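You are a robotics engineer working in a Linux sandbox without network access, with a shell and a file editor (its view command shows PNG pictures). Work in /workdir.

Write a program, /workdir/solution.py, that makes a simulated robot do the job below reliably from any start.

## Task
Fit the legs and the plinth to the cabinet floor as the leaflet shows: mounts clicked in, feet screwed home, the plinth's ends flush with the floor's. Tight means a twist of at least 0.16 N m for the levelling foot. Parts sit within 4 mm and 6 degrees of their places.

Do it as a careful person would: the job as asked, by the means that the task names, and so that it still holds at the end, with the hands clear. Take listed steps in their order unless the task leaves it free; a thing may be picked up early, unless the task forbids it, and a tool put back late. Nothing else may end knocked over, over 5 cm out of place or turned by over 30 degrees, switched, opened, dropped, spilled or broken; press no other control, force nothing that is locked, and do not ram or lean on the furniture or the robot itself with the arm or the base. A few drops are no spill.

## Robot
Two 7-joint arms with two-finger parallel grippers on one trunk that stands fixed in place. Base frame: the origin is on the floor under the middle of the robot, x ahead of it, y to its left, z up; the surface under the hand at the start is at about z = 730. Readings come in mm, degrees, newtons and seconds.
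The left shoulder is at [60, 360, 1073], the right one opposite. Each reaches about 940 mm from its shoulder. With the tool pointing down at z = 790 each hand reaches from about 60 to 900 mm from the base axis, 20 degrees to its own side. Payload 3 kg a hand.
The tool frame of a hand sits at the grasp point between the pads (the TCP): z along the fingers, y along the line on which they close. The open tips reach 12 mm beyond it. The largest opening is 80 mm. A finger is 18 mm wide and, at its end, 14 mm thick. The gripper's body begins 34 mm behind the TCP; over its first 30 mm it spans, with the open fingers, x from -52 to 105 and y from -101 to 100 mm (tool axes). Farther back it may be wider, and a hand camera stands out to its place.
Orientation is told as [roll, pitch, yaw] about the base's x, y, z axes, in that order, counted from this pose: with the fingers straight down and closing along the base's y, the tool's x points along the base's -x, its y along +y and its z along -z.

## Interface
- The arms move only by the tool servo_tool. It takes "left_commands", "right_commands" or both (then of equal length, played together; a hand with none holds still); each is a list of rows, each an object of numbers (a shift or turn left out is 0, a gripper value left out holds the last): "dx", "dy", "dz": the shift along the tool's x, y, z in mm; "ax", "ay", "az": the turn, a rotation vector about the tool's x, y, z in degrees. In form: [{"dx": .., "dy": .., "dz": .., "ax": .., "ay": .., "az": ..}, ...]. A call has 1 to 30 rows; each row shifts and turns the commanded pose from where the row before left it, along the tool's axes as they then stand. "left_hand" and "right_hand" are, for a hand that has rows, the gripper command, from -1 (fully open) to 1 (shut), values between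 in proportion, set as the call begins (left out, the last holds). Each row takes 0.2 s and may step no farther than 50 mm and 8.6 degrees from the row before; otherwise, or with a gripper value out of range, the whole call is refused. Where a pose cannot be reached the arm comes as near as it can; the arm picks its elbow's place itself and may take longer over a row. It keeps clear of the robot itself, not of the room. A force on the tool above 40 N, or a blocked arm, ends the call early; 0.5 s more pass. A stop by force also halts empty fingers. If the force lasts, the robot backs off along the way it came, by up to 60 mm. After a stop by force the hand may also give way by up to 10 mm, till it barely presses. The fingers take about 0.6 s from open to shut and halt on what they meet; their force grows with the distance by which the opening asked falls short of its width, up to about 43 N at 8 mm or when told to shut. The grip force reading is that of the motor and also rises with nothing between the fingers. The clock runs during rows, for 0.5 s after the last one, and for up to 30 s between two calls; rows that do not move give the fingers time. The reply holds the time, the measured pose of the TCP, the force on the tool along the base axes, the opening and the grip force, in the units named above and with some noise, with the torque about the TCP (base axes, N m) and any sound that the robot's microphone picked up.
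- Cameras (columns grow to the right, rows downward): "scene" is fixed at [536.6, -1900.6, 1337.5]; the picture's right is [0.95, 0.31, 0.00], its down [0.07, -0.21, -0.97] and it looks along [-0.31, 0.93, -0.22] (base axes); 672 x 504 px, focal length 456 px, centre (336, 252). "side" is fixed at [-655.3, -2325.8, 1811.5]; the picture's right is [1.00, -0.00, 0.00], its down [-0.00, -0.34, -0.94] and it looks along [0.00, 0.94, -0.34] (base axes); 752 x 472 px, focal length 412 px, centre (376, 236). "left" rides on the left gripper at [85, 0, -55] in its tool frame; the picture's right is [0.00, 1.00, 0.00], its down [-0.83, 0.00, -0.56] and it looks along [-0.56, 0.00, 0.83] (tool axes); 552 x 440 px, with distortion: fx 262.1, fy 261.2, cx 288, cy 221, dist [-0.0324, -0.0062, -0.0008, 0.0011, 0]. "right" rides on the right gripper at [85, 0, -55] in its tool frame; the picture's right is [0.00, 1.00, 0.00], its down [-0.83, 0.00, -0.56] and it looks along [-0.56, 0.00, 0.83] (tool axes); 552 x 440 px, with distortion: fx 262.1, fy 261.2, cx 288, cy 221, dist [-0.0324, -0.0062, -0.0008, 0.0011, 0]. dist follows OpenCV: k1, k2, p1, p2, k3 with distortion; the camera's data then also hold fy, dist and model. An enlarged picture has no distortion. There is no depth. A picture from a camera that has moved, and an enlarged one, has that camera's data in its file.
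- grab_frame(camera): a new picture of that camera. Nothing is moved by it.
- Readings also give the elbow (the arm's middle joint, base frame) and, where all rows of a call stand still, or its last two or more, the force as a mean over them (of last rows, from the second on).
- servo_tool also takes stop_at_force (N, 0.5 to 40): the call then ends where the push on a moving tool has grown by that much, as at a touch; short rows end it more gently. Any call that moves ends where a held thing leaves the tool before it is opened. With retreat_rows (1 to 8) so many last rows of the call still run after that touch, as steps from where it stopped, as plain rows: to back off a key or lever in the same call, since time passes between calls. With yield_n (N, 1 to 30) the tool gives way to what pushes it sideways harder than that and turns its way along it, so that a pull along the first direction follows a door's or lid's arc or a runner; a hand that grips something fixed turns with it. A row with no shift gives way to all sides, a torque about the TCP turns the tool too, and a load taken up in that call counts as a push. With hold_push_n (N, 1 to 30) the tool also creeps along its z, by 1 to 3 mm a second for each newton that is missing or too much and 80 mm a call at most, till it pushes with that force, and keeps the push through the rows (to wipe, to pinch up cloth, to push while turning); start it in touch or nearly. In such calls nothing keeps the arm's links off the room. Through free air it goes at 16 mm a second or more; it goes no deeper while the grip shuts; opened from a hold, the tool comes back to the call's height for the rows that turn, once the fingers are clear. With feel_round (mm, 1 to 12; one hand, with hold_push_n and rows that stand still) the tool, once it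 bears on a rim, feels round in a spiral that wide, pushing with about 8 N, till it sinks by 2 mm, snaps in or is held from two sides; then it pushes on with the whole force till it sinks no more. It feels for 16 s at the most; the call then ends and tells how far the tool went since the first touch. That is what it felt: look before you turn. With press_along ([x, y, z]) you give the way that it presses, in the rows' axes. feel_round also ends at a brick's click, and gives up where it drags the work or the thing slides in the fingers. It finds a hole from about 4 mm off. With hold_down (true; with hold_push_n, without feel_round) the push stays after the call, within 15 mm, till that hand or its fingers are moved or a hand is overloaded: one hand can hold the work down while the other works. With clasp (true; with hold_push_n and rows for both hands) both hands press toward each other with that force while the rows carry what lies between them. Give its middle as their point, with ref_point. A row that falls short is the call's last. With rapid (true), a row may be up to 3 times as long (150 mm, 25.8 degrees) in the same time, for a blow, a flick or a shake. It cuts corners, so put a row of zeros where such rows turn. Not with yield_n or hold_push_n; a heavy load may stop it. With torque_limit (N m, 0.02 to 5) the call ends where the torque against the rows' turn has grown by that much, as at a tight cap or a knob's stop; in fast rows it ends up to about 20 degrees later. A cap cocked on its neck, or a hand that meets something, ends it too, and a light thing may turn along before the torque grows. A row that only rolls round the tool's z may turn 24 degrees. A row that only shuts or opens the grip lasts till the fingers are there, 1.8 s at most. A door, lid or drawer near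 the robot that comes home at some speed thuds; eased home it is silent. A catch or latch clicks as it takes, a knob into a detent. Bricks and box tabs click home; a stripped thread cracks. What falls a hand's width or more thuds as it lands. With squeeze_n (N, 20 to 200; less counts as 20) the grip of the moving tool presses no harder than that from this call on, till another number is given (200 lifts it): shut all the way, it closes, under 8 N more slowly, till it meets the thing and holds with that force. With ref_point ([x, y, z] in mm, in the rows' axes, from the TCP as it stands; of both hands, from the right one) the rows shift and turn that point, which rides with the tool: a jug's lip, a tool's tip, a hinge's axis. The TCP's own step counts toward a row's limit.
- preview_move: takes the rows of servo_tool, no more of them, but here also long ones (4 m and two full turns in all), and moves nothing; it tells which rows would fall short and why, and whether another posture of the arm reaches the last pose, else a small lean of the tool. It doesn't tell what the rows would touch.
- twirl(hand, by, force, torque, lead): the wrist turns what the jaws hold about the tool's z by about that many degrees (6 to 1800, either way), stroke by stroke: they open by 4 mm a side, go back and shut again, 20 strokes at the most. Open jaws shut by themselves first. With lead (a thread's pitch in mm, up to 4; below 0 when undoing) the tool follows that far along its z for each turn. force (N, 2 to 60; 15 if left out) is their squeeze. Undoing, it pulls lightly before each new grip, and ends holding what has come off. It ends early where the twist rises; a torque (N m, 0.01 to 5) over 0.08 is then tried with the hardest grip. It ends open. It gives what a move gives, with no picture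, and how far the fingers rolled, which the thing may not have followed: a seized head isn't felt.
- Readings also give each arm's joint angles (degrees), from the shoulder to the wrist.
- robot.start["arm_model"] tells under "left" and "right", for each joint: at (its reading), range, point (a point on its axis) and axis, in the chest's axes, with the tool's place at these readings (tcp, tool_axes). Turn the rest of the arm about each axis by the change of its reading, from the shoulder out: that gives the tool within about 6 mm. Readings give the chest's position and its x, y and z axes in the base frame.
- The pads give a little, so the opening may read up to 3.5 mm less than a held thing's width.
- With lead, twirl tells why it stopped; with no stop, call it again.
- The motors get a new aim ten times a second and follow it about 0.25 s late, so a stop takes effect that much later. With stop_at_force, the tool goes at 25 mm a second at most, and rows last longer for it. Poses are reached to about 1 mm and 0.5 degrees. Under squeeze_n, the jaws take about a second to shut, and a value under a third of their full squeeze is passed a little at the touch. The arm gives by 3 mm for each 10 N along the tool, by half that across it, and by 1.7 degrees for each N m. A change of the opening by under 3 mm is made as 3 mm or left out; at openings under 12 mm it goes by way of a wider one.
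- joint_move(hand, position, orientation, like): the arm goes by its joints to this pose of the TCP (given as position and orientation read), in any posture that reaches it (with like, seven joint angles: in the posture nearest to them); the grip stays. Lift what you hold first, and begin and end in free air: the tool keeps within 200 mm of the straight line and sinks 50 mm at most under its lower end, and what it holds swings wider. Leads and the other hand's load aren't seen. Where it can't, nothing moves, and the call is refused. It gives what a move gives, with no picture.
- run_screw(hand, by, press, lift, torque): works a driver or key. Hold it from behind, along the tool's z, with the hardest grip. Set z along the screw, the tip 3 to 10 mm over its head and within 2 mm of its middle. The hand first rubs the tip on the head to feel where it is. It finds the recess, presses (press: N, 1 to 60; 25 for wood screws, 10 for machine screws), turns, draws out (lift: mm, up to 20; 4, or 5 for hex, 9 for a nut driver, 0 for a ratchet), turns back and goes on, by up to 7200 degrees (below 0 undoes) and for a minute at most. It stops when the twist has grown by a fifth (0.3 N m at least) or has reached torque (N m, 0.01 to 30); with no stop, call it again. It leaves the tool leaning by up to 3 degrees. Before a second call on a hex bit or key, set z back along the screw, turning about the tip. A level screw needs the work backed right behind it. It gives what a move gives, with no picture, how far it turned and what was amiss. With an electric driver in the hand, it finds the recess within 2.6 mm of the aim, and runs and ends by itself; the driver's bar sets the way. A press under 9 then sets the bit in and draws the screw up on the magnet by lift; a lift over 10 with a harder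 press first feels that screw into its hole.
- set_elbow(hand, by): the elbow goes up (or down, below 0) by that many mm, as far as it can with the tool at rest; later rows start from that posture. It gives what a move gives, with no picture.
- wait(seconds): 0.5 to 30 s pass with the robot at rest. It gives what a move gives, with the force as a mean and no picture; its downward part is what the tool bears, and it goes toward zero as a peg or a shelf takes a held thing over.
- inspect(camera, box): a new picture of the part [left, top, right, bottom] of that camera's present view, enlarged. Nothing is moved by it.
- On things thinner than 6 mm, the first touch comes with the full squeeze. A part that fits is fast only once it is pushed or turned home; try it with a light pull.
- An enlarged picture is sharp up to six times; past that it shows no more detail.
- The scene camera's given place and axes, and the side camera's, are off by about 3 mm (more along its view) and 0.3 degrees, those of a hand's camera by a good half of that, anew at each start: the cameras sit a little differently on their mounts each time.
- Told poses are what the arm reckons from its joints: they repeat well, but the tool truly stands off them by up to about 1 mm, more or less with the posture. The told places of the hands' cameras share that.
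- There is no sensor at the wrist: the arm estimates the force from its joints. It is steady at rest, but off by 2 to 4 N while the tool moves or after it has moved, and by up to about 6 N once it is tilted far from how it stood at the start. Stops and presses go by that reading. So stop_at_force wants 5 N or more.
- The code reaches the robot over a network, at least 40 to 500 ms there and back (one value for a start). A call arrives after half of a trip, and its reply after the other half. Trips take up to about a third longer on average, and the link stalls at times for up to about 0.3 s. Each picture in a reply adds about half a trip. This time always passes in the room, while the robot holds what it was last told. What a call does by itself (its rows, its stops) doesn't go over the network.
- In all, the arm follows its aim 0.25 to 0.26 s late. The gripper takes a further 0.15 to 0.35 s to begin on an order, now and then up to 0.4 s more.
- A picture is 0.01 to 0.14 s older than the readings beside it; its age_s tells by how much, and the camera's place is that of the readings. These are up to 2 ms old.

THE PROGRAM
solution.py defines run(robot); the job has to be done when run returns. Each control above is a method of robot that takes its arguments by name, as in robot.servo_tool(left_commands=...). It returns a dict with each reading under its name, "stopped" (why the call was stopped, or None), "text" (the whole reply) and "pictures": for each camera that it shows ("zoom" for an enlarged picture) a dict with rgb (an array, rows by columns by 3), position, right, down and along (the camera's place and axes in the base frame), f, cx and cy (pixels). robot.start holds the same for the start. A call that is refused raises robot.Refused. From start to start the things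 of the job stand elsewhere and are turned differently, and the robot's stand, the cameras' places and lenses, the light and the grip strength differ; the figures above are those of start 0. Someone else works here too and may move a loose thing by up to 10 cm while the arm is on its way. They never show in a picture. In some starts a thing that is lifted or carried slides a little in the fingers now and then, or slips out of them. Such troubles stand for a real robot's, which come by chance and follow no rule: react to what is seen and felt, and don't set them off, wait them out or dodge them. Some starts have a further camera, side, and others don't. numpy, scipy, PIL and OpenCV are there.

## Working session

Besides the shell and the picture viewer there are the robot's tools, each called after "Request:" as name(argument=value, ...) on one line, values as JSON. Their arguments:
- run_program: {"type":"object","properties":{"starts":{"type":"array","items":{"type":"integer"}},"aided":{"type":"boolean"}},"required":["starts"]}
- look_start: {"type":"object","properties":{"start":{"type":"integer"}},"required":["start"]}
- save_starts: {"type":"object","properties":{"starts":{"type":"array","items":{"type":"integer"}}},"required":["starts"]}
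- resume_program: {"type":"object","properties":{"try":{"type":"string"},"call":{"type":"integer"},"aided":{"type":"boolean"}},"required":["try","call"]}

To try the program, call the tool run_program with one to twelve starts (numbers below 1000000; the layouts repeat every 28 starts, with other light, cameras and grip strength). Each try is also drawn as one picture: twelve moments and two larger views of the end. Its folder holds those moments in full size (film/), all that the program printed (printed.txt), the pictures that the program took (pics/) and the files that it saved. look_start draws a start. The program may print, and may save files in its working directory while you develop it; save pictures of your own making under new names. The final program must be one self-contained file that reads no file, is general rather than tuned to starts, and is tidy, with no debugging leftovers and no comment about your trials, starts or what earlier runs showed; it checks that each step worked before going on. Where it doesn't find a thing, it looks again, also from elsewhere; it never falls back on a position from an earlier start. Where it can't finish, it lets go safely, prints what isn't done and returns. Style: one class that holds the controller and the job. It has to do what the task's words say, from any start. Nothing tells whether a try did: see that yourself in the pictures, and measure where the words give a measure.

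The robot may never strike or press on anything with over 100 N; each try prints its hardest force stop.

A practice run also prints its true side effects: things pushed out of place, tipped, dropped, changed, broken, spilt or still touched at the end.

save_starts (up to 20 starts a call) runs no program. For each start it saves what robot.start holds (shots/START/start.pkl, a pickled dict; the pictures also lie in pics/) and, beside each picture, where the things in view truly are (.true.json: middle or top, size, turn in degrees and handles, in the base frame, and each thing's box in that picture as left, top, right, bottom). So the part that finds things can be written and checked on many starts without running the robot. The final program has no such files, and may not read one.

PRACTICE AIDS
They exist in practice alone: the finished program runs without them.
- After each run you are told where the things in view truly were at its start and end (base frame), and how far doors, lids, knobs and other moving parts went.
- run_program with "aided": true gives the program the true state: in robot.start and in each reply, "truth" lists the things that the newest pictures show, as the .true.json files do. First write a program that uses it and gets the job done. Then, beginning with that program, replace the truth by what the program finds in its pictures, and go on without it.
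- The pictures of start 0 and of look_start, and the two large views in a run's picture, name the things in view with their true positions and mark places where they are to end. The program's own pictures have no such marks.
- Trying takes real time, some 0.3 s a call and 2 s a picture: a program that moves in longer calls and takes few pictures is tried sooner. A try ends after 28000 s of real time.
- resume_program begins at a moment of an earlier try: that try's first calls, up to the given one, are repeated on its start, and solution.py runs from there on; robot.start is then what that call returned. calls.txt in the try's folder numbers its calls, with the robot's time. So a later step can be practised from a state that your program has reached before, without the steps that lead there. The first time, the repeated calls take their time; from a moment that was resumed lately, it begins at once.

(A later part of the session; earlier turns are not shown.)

```bash
cd /workdir && sed -n 1,330p dev/p5_ctrl.py
```

```text
# ---------------------------------------------------------------- the job

CRUISE = TABLE + 220
PARKED = {hand: tool_pose([330, 560 * SIDE[hand], 1120], -80 * SIDE[hand]) for hand in HANDS}
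SURVEY = [(480, 450, 70, False), (480, 150, 70, False), (725, 150, 100, True), (725, 450, 100, True)]

# For each part: how far above home it meets its seat's rim, the push that it needs, how far the tool may slant.
FITS = {"mount": (10.6, 30, 16), "clip": (21.0, 30, 16), "leg": (21.0, 8, 31), "foot": (13.0, 6, 1)}
POKES = [(0, 0)] + [0.65 * ring * turn(Z, 60 * k / ring)[:2, 0] for ring in (1, 2) for k in range(6 * ring)]
FOOT_TWIST, FOOT_PITCH = 0.25, 3
STIFFNESS = 2.4  # N for each mm that the arm's aim lies under a tool that bears on something


class Fitter:
    """Drives the two arms and does the job. A step that goes wrong raises RuntimeError and is tried afresh."""

    def __init__(self, robot):
        self.robot = robot
        self.reading = robot.start
        chest = np.array(robot.start["chest position"], float)
        self.shoulder = {hand: chest + robot.start["arm_model"][hand]["point"][0] for hand in HANDS}
        self.wide = {hand: make_view(robot.start["pictures"][hand]) for hand in HANDS}
        self.aim = {hand: self.tool(hand) for hand in HANDS}
        self.hand = "left"
        self.floor = self.plinth = self.stand = self.held = None
        self.fixtures, self.loose, self.doubts, self.setbacks, self.sounds = [], [], [], [], ""
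        self.fitted = [{} for _ in SEATS]
        self.surveys, self.upset = 0, True

    # ------------------------------------------------------------ moving the working hand

    def command(self, name, **arguments):
        """Calls a control, listens and returns why it was stopped. After a pop, any mount may have come loose."""
        self.reading = getattr(self.robot, name)(**arguments)
        sounds = str(self.reading.get("heard", ""))
        self.sounds += sounds
        for stack in self.fitted:
            if "pop" in sounds and "mount" in stack:
                stack["mount"].fast = False
        dbg_reply(self, name, arguments)  #DBG
        return self.reading["stopped"]

    def tool(self, hand=None):
        hand = hand or self.hand
        angles = Rotation.from_euler("xyz", self.reading[hand + "_orientation"], degrees=True)
        return pose(angles.as_matrix() @ DOWN, self.reading[hand + "_position"])

    def gap(self, hand=None):
        return self.reading[(hand or self.hand) + "_finger_gap"]

    def force(self):
        return np.array(self.reading[self.hand + "_ft_force"])

    def wrist_yaw(self, hand, tool):
        """The tool's yaw, counted the way round that the wrist can turn, and the angle left to the wrist's stops."""
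        midway = heading(tool[:3, 3] - self.shoulder[hand]) - 45 * SIDE[hand]
        off = wrapped(yaw_and_tilt(tool)[0] - midway)
        return midway + off, 164 - abs(off)

    def path(self, goals, step=45.0, turn_step=7.5):
        """The poses on straight lines from the present aim through the goals."""
        poses = [self.aim[self.hand]]
        for goal in goals:
            start = poses[-1]
            (yaw0, _), (yaw1, _) = self.wrist_yaw(self.hand, start), self.wrist_yaw(self.hand, goal)
            tilt0, tilt1 = yaw_and_tilt(start)[1], yaw_and_tilt(goal)[1]
            swing = wrapped(yaw1 - yaw0) if abs(wrapped(yaw1 - yaw0)) < 8 else yaw1 - yaw0
            count = int(max(distance(start, goal) / step, np.hypot(swing, np.linalg.norm(tilt1 - tilt0)) / turn_step)) + 1
            poses += [tool_pose(start[:3, 3] + share * (goal - start)[:3, 3], yaw0 + share * swing,
                                tilt0 + share * (tilt1 - tilt0)) for share in np.arange(1, count + 1) / count]
        return poses

    def rows(self, poses):
        steps = [inverse(before) @ after for before, after in zip(poses, poses[1:])]
        rows = [dict(zip(ROW_KEYS, np.r_[step[:3, 3], turn_between(np.eye(4), step)].tolist())) for step in steps]
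        return {self.hand + "_commands": rows}

    def servo(self, poses, opening=None, **options):
        """Plays the poses and keeps track of the arm's aim, which rows count from; it is never told."""
        if opening is not None:
            options[self.hand + "_hand"] = float(np.clip(1 - opening / 40, -1, 1))
        stopped = self.command("servo_tool", **self.rows(poses), **options)
        tool = self.tool()
        aim = min(poses, key=lambda each: distance(each, tool)) if stopped else poses[-1]
        miss, twist = (tool - aim)[:3, 3], turn_between(aim, tool)
        if "stop_at_force" in options or "hold_push_n" in options:
            sunk = max(self.force()[2], 0) / STIFFNESS if self.force()[2] > 5 else 0
            self.aim[self.hand] = shifted(aim, miss * (np.abs(miss) > [3, 3, 0]) - sunk * Z)
        else:
            shift = miss * np.where(np.abs(miss) > 1.2, 1, 0.3)
            rotation = turn(twist, 1 if np.linalg.norm(twist) > 1.2 else 0.3) @ aim[:3, :3]
            self.aim[self.hand] = pose(rotation, aim[:3, 3] + shift)
        return stopped

    def move(self, *goals, step=45.0, opening=None):
        """Goes through the poses in straight lines, and once more to the last if it has missed that."""
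        for route in (goals, goals[-1:]):
            poses = self.path(route, step)
            for first in range(0, len(poses) - 1, 30):
                stopped = self.servo(poses[first:first + 31], opening)
                if stopped or np.linalg.norm(self.force()) > 20:
                    self.setbacks.append(goals[-1])
                    raise RuntimeError(f"the hand met something: {stopped}")
            if distance(self.tool(), goals[-1]) < 2.5 and angle(self.tool(), goals[-1]) < 2:
                return
        if distance(self.tool(), goals[-1]) > 8 or angle(self.tool(), goals[-1]) > 5:
            self.setbacks.append(goals[-1])
            raise RuntimeError("the arm fell short")

    def rise(self, by, **options):
        self.move(shifted(self.aim[self.hand], by * Z), **options)

    def lower(self, goal, step=2.0):
        """Goes down till it touches; returns how far above the goal that is."""
        step = max(step, distance(self.aim[self.hand], goal) / 29)
        self.servo(self.path([goal], step), stop_at_force=8)
        return self.tool()[2, 3] - goal[2, 3]

    def press(self, force, rows=8):
        aim = self.aim[self.hand]
        self.servo([aim] * (rows + 1), hold_push_n=force, press_along=(-aim[2, :3]).tolist())

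    def ease(self):
        """Takes the load off a tool that presses down."""
        aim = self.aim[self.hand]
        self.servo(self.path([shifted(aim, (self.tool()[2, 3] - aim[2, 3]) * Z)], 5))

    def set_fingers(self, opening):
        self.servo([self.aim[self.hand]] * 7, opening)

    def travel(self, hand, goal, opening=None):
        """Takes a hand up, over everything and down to a pose. The other hand is parked first."""
        if hand != self.hand:
            self.travel(self.hand, PARKED[self.hand], 80)
            self.hand = hand
        start = self.aim[hand]
        if distance(start, goal) < 25 and angle(start, goal) < 20:
            return self.move(goal, opening=opening)
        room = self.room() if self.floor else None
        for height, depth in ((CRUISE, None), (CRUISE, 470), (CRUISE + 110, None), (CRUISE + 110, 470)):
            route = [shifted(end, max(height - end[2, 3], 0) * Z) for end in (start, goal)]
            if depth:
                route[1:1] = [tool_pose([depth, *end[1:3, 3]], yaw_and_tilt(end)[0]) for end in route]
            poses = self.path(route, 30)[len(self.path(route[:1], 30)):]
            if room and any(self.crowding(room, hand, tool, 80, self.held) > MARGINS[8] for tool in poses):
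                continue
            poses = self.path(route + [goal], 150, 25)
            if "short" not in self.robot.preview_move(**self.rows(poses[:31]))["text"]:
                return self.move(*route, goal, opening=opening)
        self.setbacks.append(goal)
        raise RuntimeError("no free way for the hand")

    # ------------------------------------------------------------ looking

    def look(self, target=None, span=None, hand=None):
        """A picture by a hand's camera: the whole, or enlarged to that span round a target."""
        hand = hand or self.hand
        if target is None:
            view = make_view(self.robot.grab_frame(camera=hand)["pictures"][hand])
        else:
            wide = self.wide[hand]
            wide.pose = self.tool(hand) @ CAMERA
            depth = max(apply(inverse(wide.pose), target)[2], 40)
            size = np.clip(span * wide.lens[1, 1] / depth / wide.size[1], 1 / 6, 1) * wide.size
            corner = np.clip(project(wide, target)[0] - size / 2, 0, wide.size - size)
            box = [int(round(value)) for value in (*corner, *(corner + size))]
            view = make_view(self.robot.inspect(camera=hand, box=box)["pictures"]["zoom"])
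        view.blockers = [(box_body(np.vstack([finger_boxes(self.gap(each)), PALM_BOXES[:1]])), self.tool(each))
                         for each in sorted({hand, self.hand})]
        return view

    def survey(self):
        """Finds all things on the table, from other viewpoints each time."""
        views, shift = [], np.array([[0, 0, 0], [-45, 55, 0], [25, -55, 0]])[self.surveys % 3]
        self.surveys += 1
        for hand in sorted(HANDS, key=lambda hand: hand != self.hand):
            for x, y, slope, facing_back in SURVEY:
                self.travel(hand, viewpoint([x, y * SIDE[hand], TABLE] + shift, 450, slope, 0, facing_back), 80)
                views.append(self.look())
        if not self.floor:
            self.find_fixtures(views)
        centre, fitted = middle(self.floor), self.assembly()
        grounds = [(self.workplace(), TABLE + 1, None)]
        for board in self.fixtures[1:]:
            under = footprint(corners(board))
            grounds += [(under, TABLE + 7, 1), (under, corners(board)[:, 2].max(), None)]
        covers = placed([self.plinth, self.fixtures[0]] + fitted)
        bare = zone(centre, -75, 75, -135, 135)
        for thing in fitted:
            bare &= ~footprint(corners(thing), 8)
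        grounds.append((bare, FLOOR_TOP, None))
        wanted = {kind: count - sum(thing.kind == kind for thing in fitted) for kind, count in NEEDED.items()}
        before, self.loose = self.loose, find_parts(views, wanted, grounds, covers, self.doubts)
        for index, thing in enumerate(self.loose):
            self.loose[index] = next((old for old in before if old.kind == thing.kind and abs(lean(old.pose) - lean(thing.pose)) < 15
                                      and apart(middle(old), middle(thing)) < 6), thing)
        dbg_things(self)  #DBG

    def workplace(self):
        """The cells of the table round the floor."""
        return zone(middle(self.floor), -380, 385, -560, 560) & ~footprint(corners(self.fixtures[0]), 10)

    def find_fixtures(self, views):
        """Finds the floor, the leaflet, the plinth and the boards that hold parts."""
        layer = edge_layers(views, [])
        floor = find_fixture(layer, views, "floor", zone((0, 0), 350, 900, -450, 450), FLOOR_TOP - 8)
        leaflet = floor and find_fixture(layer, views, "leaflet", zone(middle(floor), 150, 400, -600, 600), TABLE + 2)
        if not leaflet:
            raise RuntimeError("the floor or the leaflet wasn't seen")
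        area = zone(middle(floor), -380, 385, -560, 560) & ~footprint(corners(leaflet), 10) & ~footprint(corners(floor), 30)
        plinth = find_fixture(layer, views, "plinth", area & zone(middle(floor), -300, 300, -300, 300), TABLE + 6)
        if not plinth:
            raise RuntimeError("the plinth wasn't seen")
        boards = [find_fixture(layer, views, kind, area, TABLE) for kind in ("mount board", "leg board")]
        self.floor, self.plinth, self.stand = floor, plinth, plinth.pose
        self.fixtures = [leaflet] + [board for board in boards if board]
        for thing, height in zip([floor, *self.fixtures[1:]], (FLOOR_TOP, TABLE, TABLE)):
            thing.pose[2, 3] = height

    def examine(self, thing):
        """Fits a loose part's pose in an enlarged picture, trying all the ways that it may lie."""
        kind, view = thing.kind, self.look(middle(thing), 115)
        view.blockers += placed([other for other in self.standing() if other is not thing and other.kind != "leaflet"])
        upright = lean(thing.pose) < 5
        starts = [thing.pose @ pose(turn(Z, spin)) for spin in (range(0, 90, 15) if kind == "leg" else [0])]
        at, score = best_fit(view, kind, starts, [0.5, 0.5, 10, 4, 4, 1.5] if upright else [8, 8, 10, 4, 4, 2], enough=0.9)
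        dbg_fit(view, "examine", kind, at, score, thing.pose)  #DBG
        if score < SURE[kind]:
            level = corners(thing)[:, 2].min()
            starts = [resting(kind, turn(Z, yaw) @ rotation, middle(thing), level)
                      for rotation, period, step, _ in RESTS[kind] for yaw in np.arange(0, period, min(2 * step, period))]
            other = best_fit(view, kind, starts, [6, 6, 12, 6, 6, 2], enough=0.9)
            dbg_fit(view, "examine-all", kind, *other, thing.pose)  #DBG
            if other[1] > score + 0.08:
                (at, score), thing.pegs_known = other, False
        if score < SEEN[kind]:
            self.doubts.append((kind, middle(thing)))
            self.setbacks.append(self.tool())
            self.loose = [other for other in self.loose if other is not thing]
            raise RuntimeError(f"a {kind} isn't where it was")
        thing.pose = uprighted(kind, at)
        self.settle(thing, view)

    def settle(self, thing, view):
        """Takes the camera's error of depth out of a part's pose: it rests on the table or a board, or in a hole."""
        ground = height_maps(middle(self.floor), placed([self.floor] + self.fixtures[1:]))[0][cells(middle(thing))][0]
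        levels = np.array([TABLE] if ground == TABLE else [TABLE + 7 * (lean(thing.pose) < 5), ground])
        misses = levels - corners(thing)[:, 2].min()
        miss, ray = misses[np.abs(misses).argmin()], middle(thing) - view.pose[:3, 3]
        if abs(miss) < 4.5:
            thing.pose = shifted(thing.pose, miss * ray / ray[2])

    def see_held(self, view):
        """Fits the held part's pose in the hand; it may have slid."""
        held, tool = self.held, self.tool()
        slides = (0, 0), (0, 3), (0, -3), (0, 7), (4, 0), (-4, 0), (8, 0), (-8, 0), (0, -7), (0, 13)
        starts = [tool @ shifted(held.grip, [dx, 0, dz]) for dx, dz in slides]
        starts += [tool @ pose(turn(Y, swing)) @ held.grip for swing in (12, -12, 25, -25)]
        spin = 0.01 if held.kind == "foot" else 6 if held.kind == "leg" else 2
        at, score = best_fit(view, held.kind, starts, [1.5, 5, spin, 4, 2, 4], tool[:3, :3], 0.88)
        dbg_fit(view, "held", held.kind, at, score, starts[0])  #DBG
        if score < SEEN[held.kind]:
            raise RuntimeError(f"the {held.kind} isn't in the hand as it should be")
        held.grip = inverse(tool) @ at

    def see_pegs(self):
        """Shows the held mount, side on, to the parked hand's camera, to tell which way its pegs run."""
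        held, other = self.held, next(hand for hand in HANDS if hand != self.hand)
        eye = PARKED[other] @ CAMERA
        ahead = unit(eye[:3, 2] * [1, 1, 0])
        for away in (450, 400, 500):
            spot = eye[:3, 3] + away * ahead - 200 * Z
            tools = [pose(turn(np.cross(ahead, Z), -20) @ turn(Z, heading(ahead) + spin), spot) @ inverse(held.grip)
                     for spin in range(0, 360, 90)]
            self.travel(self.hand, min(tools, key=lambda tool: self.strain(self.hand, tool) + 0.01 * angle(tool, self.tool())))
            self.check_grip()
            view, expected = self.look(spot, 100, other), self.tool() @ held.grip
            starts = [shifted(expected @ pose(turn(Z, spin)), dz * Z) for dz in (0, -6, 6) for spin in (0, 90)]
            at, score = best_fit(view, "mount", starts, [3, 3, 3, 5, 5, 5], enough=0.75)
            at = at if angle(at, expected) < 45 else at @ pose(turn(Z, -90))
            along, across = (edge_score([view], PEGS, at @ pose(turn(Z, spin))) for spin in (0, 90))
            dbg_fit(view, f"pegs {along:.2f} {across:.2f}", "mount", at @ pose(turn(Z, 90 * (across > along))), score, expected)  #DBG
            if abs(along - across) > 0.25 and max(along, across) > 0.45:
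                held.grip, held.pegs_known = held.grip @ pose(turn(Z, 90 * (across > along))), True
                return
        raise RuntimeError("the mount's pegs weren't seen")

    def from_above(self, hand, centre, along):
        """Enlarged pictures, from straight above its middle, of both ends of something as long as the plinth."""
        self.travel(hand, viewpoint(centre, 210, 90, 0, facing_back=True), 80)
        return [self.look(centre + end * along, 110) for end in (-125, 125)]

    def see_long(self, views, thing, slides, slack):
        """Fits the floor's or the plinth's pose in the pictures of its ends."""
        body = SHAPES[thing.kind]
        for view in views:
            view.blockers += placed(self.assembly())
        fits = [fit_pose(views, body, thing.pose @ pose(position=slide), slack, (6, 4, 3, 2, 1.2, 0.8)) for slide in slides]
        score, at = max(((edge_score(views, body, at), at) for at in fits), key=lambda fit: fit[0])
        for view in views: dbg_fit(view, "long", thing.kind, at, score, thing.pose)  #DBG
        if score < SEEN[thing.kind]:
            raise RuntimeError(f"the {thing.kind} isn't where it was")
        return at

    # ------------------------------------------------------------ planning

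    def assembly(self):
        return [thing for seat in self.fitted for thing in seat.values()]

    def standing(self):
        things = [self.floor, self.plinth] + self.fixtures + self.loose + self.assembly()
        return [thing for thing in things if thing is not self.held]

    def room(self, without=(), extra=()):
        things = [thing for thing in self.standing() if not any(thing is other for other in without)]
        return height_maps(middle(self.floor), placed(things + list(extra)) + [(JIG, self.floor.pose), (STAND, self.stand)])

    def crowding(self, room, hand, tool, gap, held=None):
        points = [arm_points(tool, self.shoulder[hand]) - 2 * Z, apply(tool, finger_points(min(gap, 80)))]
        if held:
            points.append(apply(tool @ held.grip, SHAPES[held.kind].skin))
        return crowding(room, np.vstack(points))

    def strain(self, hand, tool):
        """The cost of a pose for the arm: endless out of reach, and raised where things went wrong before."""
        stretch = np.linalg.norm(wrist_centre(tool, self.shoulder[hand]) - self.shoulder[hand])
        spare = self.wrist_yaw(hand, tool)[1] if 255 < stretch < 716 else 0
        if spare < 15:
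```

```bash
cd /workdir && sed -n 331,660p dev/p5_ctrl.py; cat dev/p6_plinth.py dev/p7_work.py dev/p9_run.py
```

```text
            return np.inf
        setbacks = sum(apart(tool[:3, 3], other[:3, 3]) < 40 and angle(tool, other) < 25 for other in self.setbacks)
        return (max(stretch - 680, 0) / 25 + max(330 - stretch, 0) / 50 + max(90 - spare, 0) / 100
                + 0.02 * (180 - lean(tool)) + 1.5 * setbacks)

    def placing(self, room, hand, grip, width, targets, like=None):
        """The cost and the best of the target poses for a part that the hand holds with this grip."""
        tools = [target @ inverse(grip) for target in targets]
        costs = [self.strain(hand, tool) + (0 if like is None else 0.03 * angle(like, tool) + 0.02 * distance(like, tool))
                 for tool in tools]
        best = np.inf, None
        for index in np.argsort(costs):
            if costs[index] >= best[0]:
                break
            cost = costs[index] + self.crowding(room, hand, tools[index], width + 10)
            best = min(best, (cost, targets[index]), key=lambda option: option[0])
        return best

    def plan(self, thing, targets, most_slant, like=None, room=None):
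        """The best way to grip a part so that it can be put in one of the target poses, or None."""
        room = room or self.room([thing])
        options = [(grasp.cost + self.strain(hand, grasp.tool) + 0.3 * (hand != self.hand)
                    + (0 if like is None else 0.03 * angle(like, grasp.tool)), hand, grasp)
                   for grasp in grasps(thing, most_slant) for hand in HANDS]
        best, least, since = None, np.inf, 0
        for cost, hand, grasp in sorted(options, key=lambda option: option[0]):
            if cost >= least or since > 30:
                break
            for rise in (0, 3, 6, 8.5):
                tool = shifted(grasp.tool, rise * grasp.back)
                way = [shifted(tool, out * grasp.back) for out in ((0, 20, 40, 60) if grasp.back[2] < 0.998 else (0,))]
                total = cost + 0.15 * rise + max(self.crowding(room, hand, each, grasp.width + 14) for each in way)
                if total < least and grips_cleanly(thing, tool, grasp):
                    total += self.placing(room, hand, inverse(tool) @ thing.pose, grasp.width, targets)[0] if targets else 0
                    since += best is not None
                    if total < least:
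                        least, best = total, Record(cost=total, thing=thing, hand=hand, tool=tool, back=grasp.back,
                                                    width=grasp.width)
        return best

    def free_spots(self, thing, hands):
        """Places on the open table, in easy reach of these hands, to set a part down."""
        free = ndimage.distance_transform_edt(self.room([thing])[0] <= TABLE) * CELL
        near = {hand: np.hypot(GRID_X[:, None] - at[0], GRID_Y - at[1]) for hand, at in self.shoulder.items()}
        easy = {hand: (away > 350) & (away < 740) for hand, away in near.items()}
        usable = zone(middle(self.floor), -325, 100, -510, 510) & (free > 45) & np.any([easy[hand] for hand in hands], 0)
        worth = (np.minimum(free, 85) + 12 * (easy["left"] & easy["right"]) + 0.01 * GRID_X[:, None]
                 - 0.02 * np.abs(GRID_Y - middle(thing)[1])) * usable
        spots = []
        while len(spots) < 6 and worth.max() > 0:
            row, column = np.unravel_index(worth.argmax(), worth.shape)
            spots.append(np.array([GRID_X[row], GRID_Y[column]]))
            worth[np.hypot(GRID_X[:, None] - spots[-1][0], GRID_Y - spots[-1][1]) < 70] = 0
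        return spots

    def homes(self, kind, seat):
        """The poses in which a part sits right on a seat."""
        place = self.floor.pose @ pose(position=(*SEATS[seat], 0))
        if "mount" in self.fitted[seat]:
            place = pose(place[:3, :3], self.fitted[seat]["mount"].pose[:3, 3])
        height, yaws = {"mount": (0, (90, 270)), "clip": (PLATE, (180,)), "leg": (PLATE, range(0, 360, 90)),
                        "foot": (PLATE + LEG_LENGTH, range(0, 360, 15))}[kind]
        return [place @ pose(turn(Z, yaw), height * Z) for yaw in yaws]

    # ------------------------------------------------------------ handling parts

    def check_grip(self):
        if abs(self.gap() - self.held.width + 1) > 4.5:
            raise RuntimeError(f"the {self.held.kind} isn't between the fingers")

    def pick(self, plan, targets, most_slant):
        """Looks at a part from close by and takes it up. False if the look leaves no way to take it."""
        thing = plan.thing
        for _ in range(3):
            dbg_plan(plan)  #DBG
            self.travel(plan.hand, shifted(plan.tool, 65 * plan.back), 80)
            self.examine(thing)
            before, plan = plan, self.plan(thing, targets, most_slant, like=plan.tool)
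            if not plan:
                return False
            if plan.hand == before.hand and angle(plan.tool, before.tool) < 25:
                break
        self.take(plan)
        return True

    def grip(self, plan):
        """Comes down round a thing and shuts the fingers on it."""
        thing = plan.thing
        self.travel(plan.hand, shifted(plan.tool, 65 * plan.back), plan.width + 14)
        above = max(corners(thing)[:, 2].max() - plan.tool[2, 3] + 22, 30)
        self.move(shifted(plan.tool, above * plan.back), step=10)
        if not any(self.lower(plan.tool, step=5) < 1.5 for _ in range(2)):
            self.setbacks.append(plan.tool)
            raise RuntimeError(f"the fingers met something on the way to a {thing.kind}")
        self.set_fingers(0)
        self.held, thing.grip, thing.width, thing.hand = thing, inverse(plan.tool) @ thing.pose, plan.width, plan.hand
        self.check_grip()

    def take(self, plan):
        """Grips a loose thing and lifts it."""
        self.loose = [other for other in self.loose if other is not plan.thing]
        self.grip(plan)
        self.rise(40, step=10)
        self.check_grip()

    def bring(self, targets, height, aside=0.0):
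        """Carries the held part over the best of its target poses, and that far away from the camera; returns it."""
        held, room = self.held, self.room()
        like = self.tool() if min(apart(self.tool()[:3, 3], target[:3, 3]) for target in targets) < 70 else None
        target = self.placing(room, self.hand, held.grip, held.width, targets, like)[1]
        if target is None:
            raise RuntimeError(f"the hand has no room to put the {held.kind} in place")
        tool = target @ inverse(held.grip)
        self.travel(self.hand, shifted(tool, height * Z - aside * unit(tool[:3, 0] * [1, 1, 0])))
        self.check_grip()
        return target

    def release(self):
        """Opens the fingers and lifts them off."""
        self.ease()
        self.set_fingers(self.held.width + 10)
        self.held = None
        self.rise(65, step=15)

    def set_down(self, targets):
        """Sets the held part down on the table."""
        held = self.held
        self.bring(targets, 50)
        self.see_held(self.look(apply(self.tool() @ held.grip, SHAPES[held.kind].middle), 115))
        goal = self.bring(targets, 40) @ inverse(held.grip)
        self.move(shifted(goal, 8 * Z), step=10)
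        self.lower(shifted(goal, -6 * Z))
        held.pose, held.moves = self.tool() @ held.grip, held.moves + 1
        self.loose.append(held)
        self.release()
        self.examine(held)

    def table_poses(self, thing, hands, rotation=np.eye(3)):
        return [resting(thing.kind, turn(Z, yaw) @ rotation, spot, TABLE)
                for spot in self.free_spots(thing, hands) for yaw in range(0, 360, 30)]

    def fetch(self, thing, hands=HANDS):
        """Sets a part down in the clear, in reach of these hands and as upright as one move allows."""
        for rotation, *_ in sorted(RESTS[thing.kind], key=lambda rest: lean(rest[0])):
            if lean(rotation) < lean(thing.pose) + 10:
                targets = self.table_poses(thing, hands, rotation)
                plan = targets and self.plan(thing, targets, 180)
                if plan:
                    if self.pick(plan, targets, 180):
                        self.set_down(targets)
                    return True
        return False

    def make_way(self, things, hands=HANDS):
        """Fetches one of these parts, or else a neighbour that is in the hand's way."""
        neighbours = [other for other in self.loose if any(0 < apart(middle(other), middle(thing)) < 150 for thing in things)]
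        options = [(thing, hands) for thing in things] + [(thing, HANDS) for thing in things + neighbours]
        if not any(self.fetch(*option) for option in sorted(options, key=lambda option: option[0].moves // 2)):
            raise RuntimeError("no part that is needed can be gripped")

    def recover(self):
        """Gets the hand clear and empty. A part that is in its seat stays there; any other is lowered onto the table."""
        held, self.held = self.held if self.gap() > 4 else None, None
        self.aim[self.hand] = shifted(self.tool(), -max(self.force()[2], 0) / STIFFNESS * Z)
        self.ease()
        if held and not any(held is thing for thing in self.assembly()):
            self.rise(max(CRUISE - self.tool()[2, 3], 0), step=20)
            held.pose = self.tool() @ held.grip
            for spot in self.free_spots(held, [self.hand])[:1]:
                self.travel(self.hand, tool_pose([*spot, TABLE + 110], yaw_and_tilt(self.tool())[0]))
                self.lower(shifted(self.aim[self.hand], -96 * Z))
        if held:
            self.set_fingers(self.gap() + 12)
        self.rise(max(CRUISE - self.tool()[2, 3], 0), step=20)

    # ------------------------------------------------------------ fitting

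    def sight(self, seat, homes):
        """Sees the held part and its seat in one picture, so that the camera's errors cancel; returns the home."""
        held, stack = self.held, self.fitted[seat]
        under = {"mount": self.floor, "foot": stack.get("leg")}.get(held.kind, stack.get("mount"))
        for _ in range(3):
            home = self.bring(homes, FITS[held.kind][0] + 35, 30)
            rim = home[:3, 3] + (21 * Z if under.kind == "mount" else 0)
            part = apply(self.tool() @ held.grip, SHAPES[held.kind].middle * (held.kind != "leg"))
            view, grip = self.look((rim + part) / 2, 125), held.grip
            self.see_held(view)
            if distance(grip, held.grip) < 6 and angle(grip, held.grip) < 7:
                break
        view.blockers += [(SHAPES[held.kind], self.tool() @ held.grip)]
        view.blockers += placed(thing for thing in self.assembly() if thing is not under)
        starts = [shifted(under.pose, [dx, dy, 0]) for dx, dy in ((0, 0), (4, 0), (-4, 0), (0, 4), (0, -4))]
        slack = [0.05, 0.05, 0.3, 3, 3, 3] if under is self.floor else [0.3, 0.3, 0.5, 3, 3, 3]
        at, score = best_fit(view, under.kind, starts, slack, enough=SURE[under.kind])
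        dbg_fit(view, "seat", under.kind, at, score, under.pose)  #DBG
        if score < SEEN[under.kind]:
            raise RuntimeError(f"the seat for a {held.kind} wasn't seen")
        return shifted(home, apply(at @ inverse(under.pose), rim) - rim), unit(rim - view.pose[:3, 3])

    def insert(self, home, ray):
        """Lowers the held part into its seat, feeling for the way in if it lands on the rim. False if there is none."""
        kind = self.held.kind
        rim, push, _ = FITS[kind]
        goal = home @ inverse(self.held.grip)
        self.move(shifted(goal, (rim + 14) * Z), step=10)
        for _ in range(2):
            height = self.lower(shifted(goal, -4 * Z)) - 4
            if height < rim + 3:
                break
        dbg(f"touch at {height:.2f} (rim {rim})")  #DBG
        self.check_grip()
        if not rim - 2.5 < height < rim + 4:
            return height < rim
        # The picture leaves the depth along the line of sight in doubt; the touch tells it.
        goal = shifted(goal, np.clip(height - rim - TOUCH_BIAS[kind], -2, 2) * ray / ray[2])
        touch = self.tool()[2, 3]
        for poke in POKES:
            self.rise(touch + 3 - self.aim[self.hand][2, 3])
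            self.move(*[pose(goal[:3, :3], [*(goal[:2, 3] + poke), touch + 1.5])] * 2)
            self.press(push, 6)
            dbg(f"poke {np.round(poke, 2)} {np.round(self.tool()[:3, 3] - goal[:3, 3], 2)}")  #DBG
            if self.tool()[2, 3] < touch - 2.5:
                return True
        self.ease()
        return False

    def screw_home(self):
        """Screws the held foot in; True if it has come tight."""
        for _ in range(5):
            stopped = self.command("twirl", hand=self.hand, by=720, force=20, torque=FOOT_TWIST, lead=FOOT_PITCH)
            self.aim[self.hand] = self.tool()
            if stopped:
                return "torque" in stopped
        return False

    def drive(self, stack):
        """Pushes or screws the held part home, and with it the mount under it, and lets go."""
        held, mount = self.held, stack["mount"]
        self.press(FITS[held.kind][1] if mount.fast else FITS["mount"][1], 10)
        if not mount.fast and "snap" not in self.sounds:
            self.servo(self.path([shifted(self.aim[self.hand], -3 * Z)] * 4, 1))
            self.aim[self.hand] = shifted(self.tool(), -self.force()[2] / STIFFNESS * Z)
        dbg(f"pressed {np.round((self.tool() @ held.grip - held.pose)[:3, 3], 2)} {self.sounds}")  #DBG
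        mount.fast = mount.fast or "snap" in self.sounds or held is not mount or held.tries > 0
        if not held.fast and held.kind == "foot":
            self.ease()
            held.fast = self.screw_home()
            dbg(f"screwed {np.round((self.tool() @ held.grip - held.pose)[:3, 3], 2)}")  #DBG
        held.tries += 1
        self.release()

    def secure(self, stack):
        """Looks whether the newest part on a seat sits right. One that is high or not fast is driven home again."""
        thing = list(stack.values())[-1]
        kind, tool = thing.kind, thing.pose @ inverse(thing.grip)
        if kind == "foot" and thing.hand == self.hand and apart(tool[:3, 3], self.tool()[:3, 3]) < 10:
            tool = tool_pose(tool[:3, 3], yaw_and_tilt(self.tool())[0])
        for height in (65, 95):
            self.travel(thing.hand, shifted(tool, height * Z), 80 if height > 65 else thing.width + 10)
            view = self.look(middle(thing), 115)
            view.blockers += placed(other for other in [self.floor] + self.assembly() if other is not thing)
            starts = [shifted(thing.pose, dz * Z) for dz in (0, 4, 8, 13, 19)]
            at, score = best_fit(view, kind, starts, [1, 1, 2, 0.6, 0.6, 6], enough=SURE[kind])
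            dbg_fit(view, "fitted", kind, at, score, thing.pose)  #DBG
            if score > SEEN[kind] and apart(at[:3, 3], thing.pose[:3, 3]) < 3:
                break
        else:
            del stack[kind]
            raise RuntimeError(f"a {kind} isn't in its seat")
        high = at[2, 3] - thing.pose[2, 3]
        thing.seen = high < 2.5
        if not (thing.seen and all(part.fast for part in stack.values())):
            thing.fast, thing.seen, self.sounds = thing.fast and (thing.seen or kind in ("clip", "leg")), False, ""
            home, thing.pose = thing.pose, shifted(thing.pose, max(high, 0) * Z)
            try:
                self.grip(Record(thing=thing, hand=thing.hand, tool=shifted(tool, max(high, 0) * Z), back=Z, width=thing.width))
            finally:
                thing.pose = home
            self.drive(stack)

    def fit_part(self, kind):
        """One try to fit the next part of a kind, or to bring one to where it can be taken."""
        seats = [seat for seat in (FRONT if kind == "clip" else range(len(SEATS))) if kind not in self.fitted[seat]]
        homes, slant = self.homes(kind, seats[0]), FITS[kind][2]
        things = [thing for thing in self.loose if thing.kind == kind]
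        if not things:
            raise RuntimeError(f"no {kind} was seen")
        in_the_way = [thing for thing in self.loose if apart(middle(thing), homes[0][:3, 3]) < 65 and thing.kind != kind]
        if in_the_way:
            return self.make_way(in_the_way)

        def targets(thing):
            return homes + [home @ pose(turn(Z, 90)) for home in homes if kind == "mount" and not thing.pegs_known]

        plans = [plan for plan in (self.plan(thing, targets(thing), slant) for thing in things) if plan]
        if not plans:
            hands = [hand for hand in HANDS if apart(self.shoulder[hand], homes[0][:3, 3]) < 785]
            return self.make_way(things, hands or HANDS)
        plan = min(plans, key=lambda plan: plan.cost)
        thing = plan.thing
        if not self.pick(plan, targets(thing), slant):
            return
        if kind == "mount" and not thing.pegs_known:
            self.see_pegs()
        room = self.room()
        costs = {seat: self.placing(room, self.hand, thing.grip, thing.width, self.homes(kind, seat))[0] for seat in seats}
        seat = min(seats, key=lambda seat: max(costs[seat], 6))
        if costs[seat] == np.inf:
            return self.set_down(self.table_poses(thing, [self.hand]))
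        for _ in range(3):
            home, ray = self.sight(seat, self.homes(kind, seat))
            self.sounds = ""
            if self.insert(home, ray):
                thing.pose, thing.fast, thing.seen, thing.tries = home, kind in ("clip", "leg"), False, 0
                self.fitted[seat][kind] = thing
                return self.drive(self.fitted[seat])
            self.rise(25, step=10)
        raise RuntimeError(f"the {kind} found no way in")

    def bring_near(self):
        """Fetches one leg or foot that the hands couldn't take once the legs stand in the way. False if there is none."""
        later = [Record(kind=kind, pose=self.homes(kind, seat)[0]) for kind in ("leg", "foot") for seat in range(len(SEATS))]
        room = self.room(self.loose, later)
        plans = [(thing, self.plan(thing, [], FITS[thing.kind][2], room=room)) for thing in self.loose if thing.moves < 2]
        awkward = [thing for thing, plan in plans if not plan or plan.cost > 3]
        dbg(f"awkward {[(t.kind, np.round(middle(t)).tolist(), p and round(p.cost, 1)) for t, p in plans if not p or p.cost > 2]}")  #DBG
        awkward.sort(key=lambda thing: (thing.kind != "leg", middle(thing)[0]))
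        return any(self.fetch(thing) for thing in awkward)

    # ------------------------------------------------------------ the plinth

    def fit_plinth(self):
        self.plinth.seen = True

    # ------------------------------------------------------------ the whole job

    def count(self, kind):
        return sum(kind in stack for stack in self.fitted)

    def left_to_do(self):
        done = [thing.kind for thing in self.assembly() if thing.seen and thing.fast]
        left = [kind for kind, count in NEEDED.items() for _ in range(count - done.count(kind))]
        return left + ["plinth"] * (not getattr(self.plinth, "seen", False))

    def advance(self):
        """Does the next step of the job."""
        if self.upset:
            self.recover()
            self.survey()
            self.upset = False
        doubtful = [stack for stack in self.fitted if not all(thing.seen and thing.fast for thing in stack.values())]
        kind = self.left_to_do()[0]
        if doubtful:
            self.secure(doubtful[0])
        elif kind == "plinth":
            self.fit_plinth()
        elif kind != "leg" or self.count("leg") or not self.bring_near():
            self.fit_part(kind)

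    def work(self):
        """Advances till the job is done or no longer gets on; after a setback the table is surveyed again."""
        for hand in reversed(HANDS):
            self.hand = hand
            self.move(shifted(self.tool(), (PARKED[hand][2, 3] - self.tool()[2, 3]) * Z), PARKED[hand], opening=80)
        self.carry_on()

    def carry_on(self):
        least, idle = np.inf, 0
        while self.left_to_do() and idle < 22:
            idle = 0 if len(self.left_to_do()) < least else idle + 1
            least = min(least, len(self.left_to_do()))
            dbg_state(self)  #DBG
            try:
                self.advance()
            except (RuntimeError, self.robot.Refused) as trouble:
                print(f"Setback: {trouble}.")
                self.upset = True
        try:
            self.recover()
            self.travel(self.hand, PARKED[self.hand], 80)
        except (RuntimeError, self.robot.Refused) as trouble:
            print(f"The hand couldn't be parked: {trouble}.")
        print("Not done: " + ", ".join(self.left_to_do()) if self.left_to_do() else "Done.")


def run(robot):
    Fitter(robot).work()
```

```bash
cd /workdir && cat dev/p3_find.py dev/p4_plan.py
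```

```text
# ---------------------------------------------------------------- finding things

CELL, LAYER = 2.0, 4.0
GRID_X, GRID_Y = np.arange(-60, 1360, CELL), np.arange(-1040, 1040, CELL)


def cells(points):
    """Row and column of the grid under each point."""
    index = np.round((np.atleast_2d(points)[:, :2] - [GRID_X[0], GRID_Y[0]]) / CELL).astype(int)
    return tuple(index.clip(0, [len(GRID_X) - 1, len(GRID_Y) - 1]).T)


def zone(centre, x0, x1, y0, y1):
    """The cells of the grid, short of its borders, within a rectangle that is counted from a centre."""
    x, y = GRID_X[:, None] - centre[0], GRID_Y - centre[1]
    return (x > x0) & (x < x1) & (y > y0) & (y < y1) & (np.abs(GRID_X[:, None] - 650) < 470) & (np.abs(GRID_Y) < 780)


def footprint(corners, grow=0):
    """The cells of the grid under a convex body."""
    out = np.zeros((len(GRID_X), len(GRID_Y)), np.uint8)
    outline = cv2.convexHull(np.int32(np.c_[cells(corners)[::-1]]))
    cv2.fillConvexPoly(out, outline, 1)
    cv2.polylines(out, [outline], True, 1, 1 + grow)
    return out > 0


def placed(things):
    return [(SHAPES[thing.kind], thing.pose) for thing in things]


def corners(thing):
    return apply(thing.pose, SHAPES[thing.kind].corners)


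def middle(thing):
    return apply(thing.pose, SHAPES[thing.kind].middle)


def apart(first, second):
    """The level distance between two points."""
    return float(np.hypot(first[0] - second[0], first[1] - second[1]))


def resting(kind, rotation, spot, level):
    """The pose of a thing that lies turned like this with its middle over a spot."""
    body = SHAPES[kind]
    return pose(rotation, np.r_[spot[:2] - (rotation @ body.middle)[:2], level - (body.corners @ rotation[2]).min()])


def uprighted(kind, at):
    """A pose that leans only by the error of its fit, set straight."""
    if lean(at) > 5:
        return at
    rotation, centre = turn(Z, heading(at[:3, 0])), SHAPES[kind].middle
    return pose(rotation, apply(at, centre) - rotation @ centre)


def clear_pixels(view, bodies):
    """How much each pixel counts: nothing where the hand or these bodies are, little where it looks aslant."""
    covered = np.zeros(view.rgb.shape[:2], np.uint8)
    for body, at in view.blockers + bodies:
        for solid in body.solids:
            cv2.fillConvexPoly(covered, cv2.convexHull(np.int32(project(view, apply(at, solid.corners)))), 1)
    clear = cv2.erode(1 - covered, np.ones((7, 7), np.uint8), borderValue=0)
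    pixels = np.dstack([*np.meshgrid(*map(np.arange, view.size)), np.ones(clear.shape)])
    steepness = -unit(pixels @ np.linalg.inv(view.lens).T) @ view.pose[2, :3]
    return np.float32(clear * np.clip((steepness - 0.55) / 0.3, 0, 1))


def laid_flat(view, image, box, height):
    """An image drawn onto a level plane, over a box (two slices) of the grid."""
    xs, ys = GRID_X[box[0]], GRID_Y[box[1]]
    plane = np.c_[CELL * Y, CELL * X, [xs[0], ys[0], height] - view.pose[:3, 3]]
    return cv2.warpPerspective(image, view.lens @ view.pose[:3, :3].T @ plane, (len(ys), len(xs)),
                               flags=cv2.INTER_LINEAR | cv2.WARP_INVERSE_MAP)


def edge_layers(views, covers):
    """A function that gives, for each level plane above the table, the edges on which the views agree there.

    An edge is stored as the cosine and sine of twice its direction, so that crossing edges cancel.
    """
    images = [(view, np.log(view.rgb.astype(np.float32) + 14), clear_pixels(view, covers)) for view in views]

    @lru_cache(maxsize=None)
    def layer(index):
        total = np.zeros((3, len(GRID_X), len(GRID_Y)), np.float32)
        for view, image, clear in images:
            (top, bottom), (left, right) = cells(view.pose[:3, 3] + [[-640], [640]])
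            box = np.s_[top:bottom + 1, left:right + 1]
            flat, weight = (laid_flat(view, item, box, TABLE + index * LAYER) for item in (image, clear))
            gx, gy = cv2.Sobel(flat, -1, 0, 1), cv2.Sobel(flat, -1, 1, 0)
            xx, yy, xy = (cv2.GaussianBlur(cv2.transform(product, np.ones((1, 3))), (0, 0), 0.7)
                          for product in (gx * gx, gy * gy, gx * gy))
            gain = weight / (cv2.dilate(xx + yy, np.ones((3, 3))) + 0.15)
            total[(slice(None), *box)] += (yy - xx) * gain, -2 * xy * gain, weight
        return total[:2] / (total[2] + 0.2)

    return layer


def match_from_above(layer, kind, at, box):
    """How well a thing's edges, as seen from above, are there when it is shifted to each cell of a box."""
    body, up = SHAPES[kind], at[2, :3]
    facing, other = (normals @ up > 0.03 for normals in (body.faces, body.others))
    index = np.flatnonzero(np.where(body.outline_only, facing ^ other, facing | other)
                           & (np.abs(body.tangents @ up) < 0.86) & (apply(at, body.points)[:, 2] < TABLE + 120))
    index = index[~hidden(body.solids, body.points[index], 1e5 * up)][::2]
    points, tangents = apply(at, body.points[index]), body.tangents[index] @ at[:3, :3].T
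    doubled = 2 * np.arctan2(tangents[:, 1], tangents[:, 0])
    marks = np.c_[np.cos(doubled), np.sin(doubled)]
    marks -= marks.mean(0) * (1 if kind in NEEDED else 0.5)
    marks = np.float32(marks / np.sqrt(len(marks) * np.square(marks).sum()))
    rows, columns = box
    total = np.zeros((rows.stop - rows.start, columns.stop - columns.start), np.float32)
    for (i, j, k), mark in zip(np.round((points - TABLE * Z) / [CELL, CELL, LAYER]).astype(int), marks):
        window = layer(k)[:, rows.start + i:rows.stop + i, columns.start + j:columns.stop + j]
        total += mark[0] * window[0] + mark[1] * window[1]
    return total


def candidates(layer, kind, area, level, count, rests=None):
    """The best few places and poses for a kind of thing that rests on a level within an area of the grid."""
    box = ndimage.find_objects(area.astype(int))[0]
    best, chosen, poses = np.zeros(area[box].shape, np.float32), np.zeros(area[box].shape, int), []
    for rotation, period, step, weight in RESTS[kind][:rests]:
        for yaw in np.arange(0, period, step):
            poses.append(resting(kind, turn(Z, yaw) @ rotation, np.zeros(2), level))
            score = weight * match_from_above(layer, kind, poses[-1], box) * area[box]
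            chosen[score > best] = len(poses) - 1
            best = np.maximum(best, score)
    peaks = np.argwhere((best == ndimage.maximum_filter(best, 25)) & (best > 0.1))
    things = [Record(kind=kind, score=best[i, j], pegs_known=False, moves=0,
                     pose=shifted(poses[chosen[i, j]], [GRID_X[box[0]][i], GRID_Y[box[1]][j], 0])) for i, j in peaks]
    return sorted(things, key=lambda thing: -thing.score)[:count]


def find_fixture(layer, views, kind, area, level):
    """The one thing of a large kind within an area, or None."""
    things = candidates(layer, kind, area, level, 4)
    slack, reaches = [0.01, 0.01, 1, 2, 2, 0.3], (4, 3, 3)
    if kind == "plinth":
        things = [Record(kind=kind, score=thing.score, pose=thing.pose @ pose(position=across * X))
                  for thing in things[:2] for across in range(-12, 13, 3)]
    if kind == "leaflet":
        slack, reaches = [1, 6, 3, 15, 25, 2], (24, 16, 12, 8, 6, 4, 3)
    for thing in things:
        thing.pose = fit_pose(views, SHAPES[kind], thing.pose, slack, reaches)
        thing.score *= edge_score(views, SHAPES[kind], thing.pose)
    return max((thing for thing in things if thing.score > 0.08), key=lambda thing: thing.score, default=None)


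def find_parts(views, wanted, grounds, covers, doubts):
    """So many loose parts of each kind. Grounds: area, level and how many ways to lie. Doubts: false finds so far."""
    layer, things = edge_layers(views, covers), []
    found = [thing for kind in wanted if wanted[kind] for area, level, rests in grounds
             for thing in candidates(layer, kind, area, level, 12, rests)]
    for thing in found:
        thing.score *= 0.8 ** sum(kind == thing.kind and apart(spot, middle(thing)) < 15 for kind, spot in doubts)
    for thing in sorted(found, key=lambda thing: -thing.score):
        if len(things) < sum(wanted.values()) + 8 and all(apart(middle(thing), middle(other)) > 34 for other in things):
            things.append(thing)
    for thing in things:
        at = fit_pose(views, SHAPES[thing.kind], thing.pose, [1, 1, 8, 3, 3, 1], (5, 4, 3, 3))
        thing.pose = uprighted(thing.kind, at)
        thing.score *= np.sqrt(edge_score(views, SHAPES[thing.kind], at))
    things.sort(key=lambda thing: -thing.score)
    return [thing for kind, count in wanted.items()
            for thing in [thing for thing in things if thing.kind == kind and thing.score > 0.11][:count]]


def best_fit(view, kind, starts, slack, axes=np.eye(3), enough=0.8):
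    """The best pose that the fits from these starts give, and its score."""
    best = starts[0], 0.0
    for start in starts:
        at = fit_pose([view], SHAPES[kind], start, slack, (6, 4, 3, 2, 2, 1.2, 0.8, 0.6), axes)
        best = max(best, (at, edge_score([view], SHAPES[kind], at)), key=lambda fit: fit[1])
        if best[1] > enough:
            break
    return best


# ---------------------------------------------------------------- room for the hand

MARGINS = {14: 0.0, 8: 0.5, 4: 1.5, 2: 4.0}

# Where a part may be gripped: a point, the closing line (None: any across its axis), the width and a cost.
GRIPS = {
    "mount": [((0, 0, z), axis, width, cost) for z, width, cost in ((14.5, 30, 0), (1.5, 52, 5)) for axis in (X, Y)],
    "clip": [((0, 0, 9), Y, 37.4, 0), ((13.4, 0, 9), X, 64, 5)],
    "leg": [((0, 0, 66), None, 29, 0), ((0, 0, 48), None, 29, 0.7), ((0, 0, 32), None, 29, 1.5)],
    "foot": [((0, 0, 8), None, 46, 0)],
    "plinth": [((0, y, 69), X, 10, abs(y) / 20) for y in range(-120, 121, 20)],
}


def box_points(boxes, spacing):
    clouds = []
    for box in boxes:
        steps = [np.linspace(low, high, int((high - low) / spacing) + 2) for low, high in box.reshape(3, 2)]
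        grid = np.stack(np.meshgrid(*steps), -1).reshape(-1, 3)
        clouds.append(grid[((grid == box[::2]) | (grid == box[1::2])).any(1)])
    return np.vstack(clouds)


@lru_cache(maxsize=None)
def finger_points(gap):
    return box_points(finger_boxes(gap), 4)


PALM = np.vstack([box_points(PALM_BOXES, 8)] + [np.c_[circle(46), np.full(32, z)] for z in range(-200, -105, 10)])
BOWL = np.array([turn(Z, yaw) @ turn(Y, dip) @ X for dip in range(0, 91, 10) for yaw in range(0, 360, 10 + dip // 3)])


def wrist_centre(tool, shoulder):
    """Where the forearm ends: beside the tool's axis, on the side of the shoulder."""
    hub = tool[:3, 3] - 207 * tool[:3, 2]
    return hub + 88 * unit(shoulder - hub - (shoulder - hub) @ tool[:3, 2] * tool[:3, 2])


def arm_points(tool, shoulder):
    """Points on the hand behind the fingers, on the wrist and under the end of the forearm."""
    wrist = wrist_centre(tool, shoulder)
    inward = unit(unit(shoulder - wrist) + 0.15 * Z)
    across = unit(np.cross(tool[:3, 2], inward))
    centres = wrist + np.array([-45 * across, 0 * across, 45 * across, 60 * inward, 120 * inward])
    return np.vstack([apply(tool, PALM), (centres[:, None] + 56 * BOWL).reshape(-1, 3)])


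def height_maps(centre, bodies):
    """The height of all that stands on the table, and the same grown sideways by each margin.

    Beyond the workplace round the centre, the room counts as taken.
    """
    heights = np.where(np.abs(GRID_Y - centre[1]) > 600, TABLE + 240, TABLE) + 700 * (GRID_X[:, None] > centre[0] + 400)
    heights = heights.astype(np.float32)
    for body, at in bodies:
        for solid in body.solids:
            points = apply(at, solid.corners)
            rows, columns = cells(points)
            box = np.s_[rows.min():rows.max() + 1, columns.min():columns.max() + 1]
            top = np.full(heights[box].shape, points[:, 2].max())
            for normal, offset in zip(solid.normals @ at[:3, :3].T, solid.offsets):
                if normal[2] > 0.2:
                    rest = offset + normal @ at[:3, 3] - normal[0] * GRID_X[box[0], None] - normal[1] * GRID_Y[box[1]]
                    top = np.minimum(top, rest / normal[2])
            heights[box] = np.maximum(heights[box], top * footprint(points)[box])
    discs = {margin: cv2.getStructuringElement(cv2.MORPH_ELLIPSE, (margin + 1, margin + 1)) for margin in MARGINS}
    return {0: heights, **{margin: cv2.dilate(heights, disc) for margin, disc in discs.items()}}


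def crowding(room, points):
    """The cost of the margin that these points keep from everything; endless if they keep none."""
    under = cells(points)
    return next((cost for margin, cost in MARGINS.items() if (points[:, 2] > room[margin][under] + 1).all()), np.inf)


def closing_lines(thing, axis):
    """The directions, either way round, in which the fingers may close on a part."""
    rotation = thing.pose[:3, :3]
    if axis is not None:
        lines = [rotation @ axis, -rotation @ axis]
    else:
        level = unit(np.cross(rotation[:, 2], Z)) if 1 < lean(thing.pose) < 179 else rotation[:, 0]
        lines = [turn(rotation[:, 2], degrees) @ level for degrees in range(0, 360, 15)]
    return [line for line in lines if abs(line[2]) < 0.55]


def grasps(thing, most_slant):
    """The ways to grip a part with the tool at most that far off its axis. Back: the way out."""
    up = thing.pose[:3, 2]
    for point, axis, width, cost in GRIPS[thing.kind]:
        for closing in closing_lines(thing, axis):
            back = unit(Z - closing[2] * closing)
            coaxial = np.degrees(np.arctan2(np.cross(back, up) @ closing, back @ up))
            for pitch in wrapped(coaxial, 7.5) + np.arange(-60, 61, 7.5):
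                along = turn(closing, pitch) @ -back
                slant = np.degrees(np.arccos(np.clip(-along @ up, -1, 1)))
                if slant <= most_slant:
                    tool = pose(np.c_[np.cross(closing, along), closing, along], apply(thing.pose, point))
                    yield Record(tool=tool, back=back, width=width, cost=cost + 0.03 * slant + 4 * abs(closing[2]))


def grips_cleanly(thing, tool, grasp):
    """Whether the hand comes down round a part, and closes, without touching it anywhere but at the grip."""
    points = np.vstack([finger_points(grasp.width + 2), finger_points(min(grasp.width + 14, 80)), PALM[PALM[:, 2] > -60]])
    local = inverse(thing.pose)
    points = apply(local @ tool, points[np.linalg.norm(points, axis=1) < 90])
    return not hidden(SHAPES[thing.kind].solids, points, 1e5 * local[:3, :3] @ grasp.back, grow=0.8).any()
```

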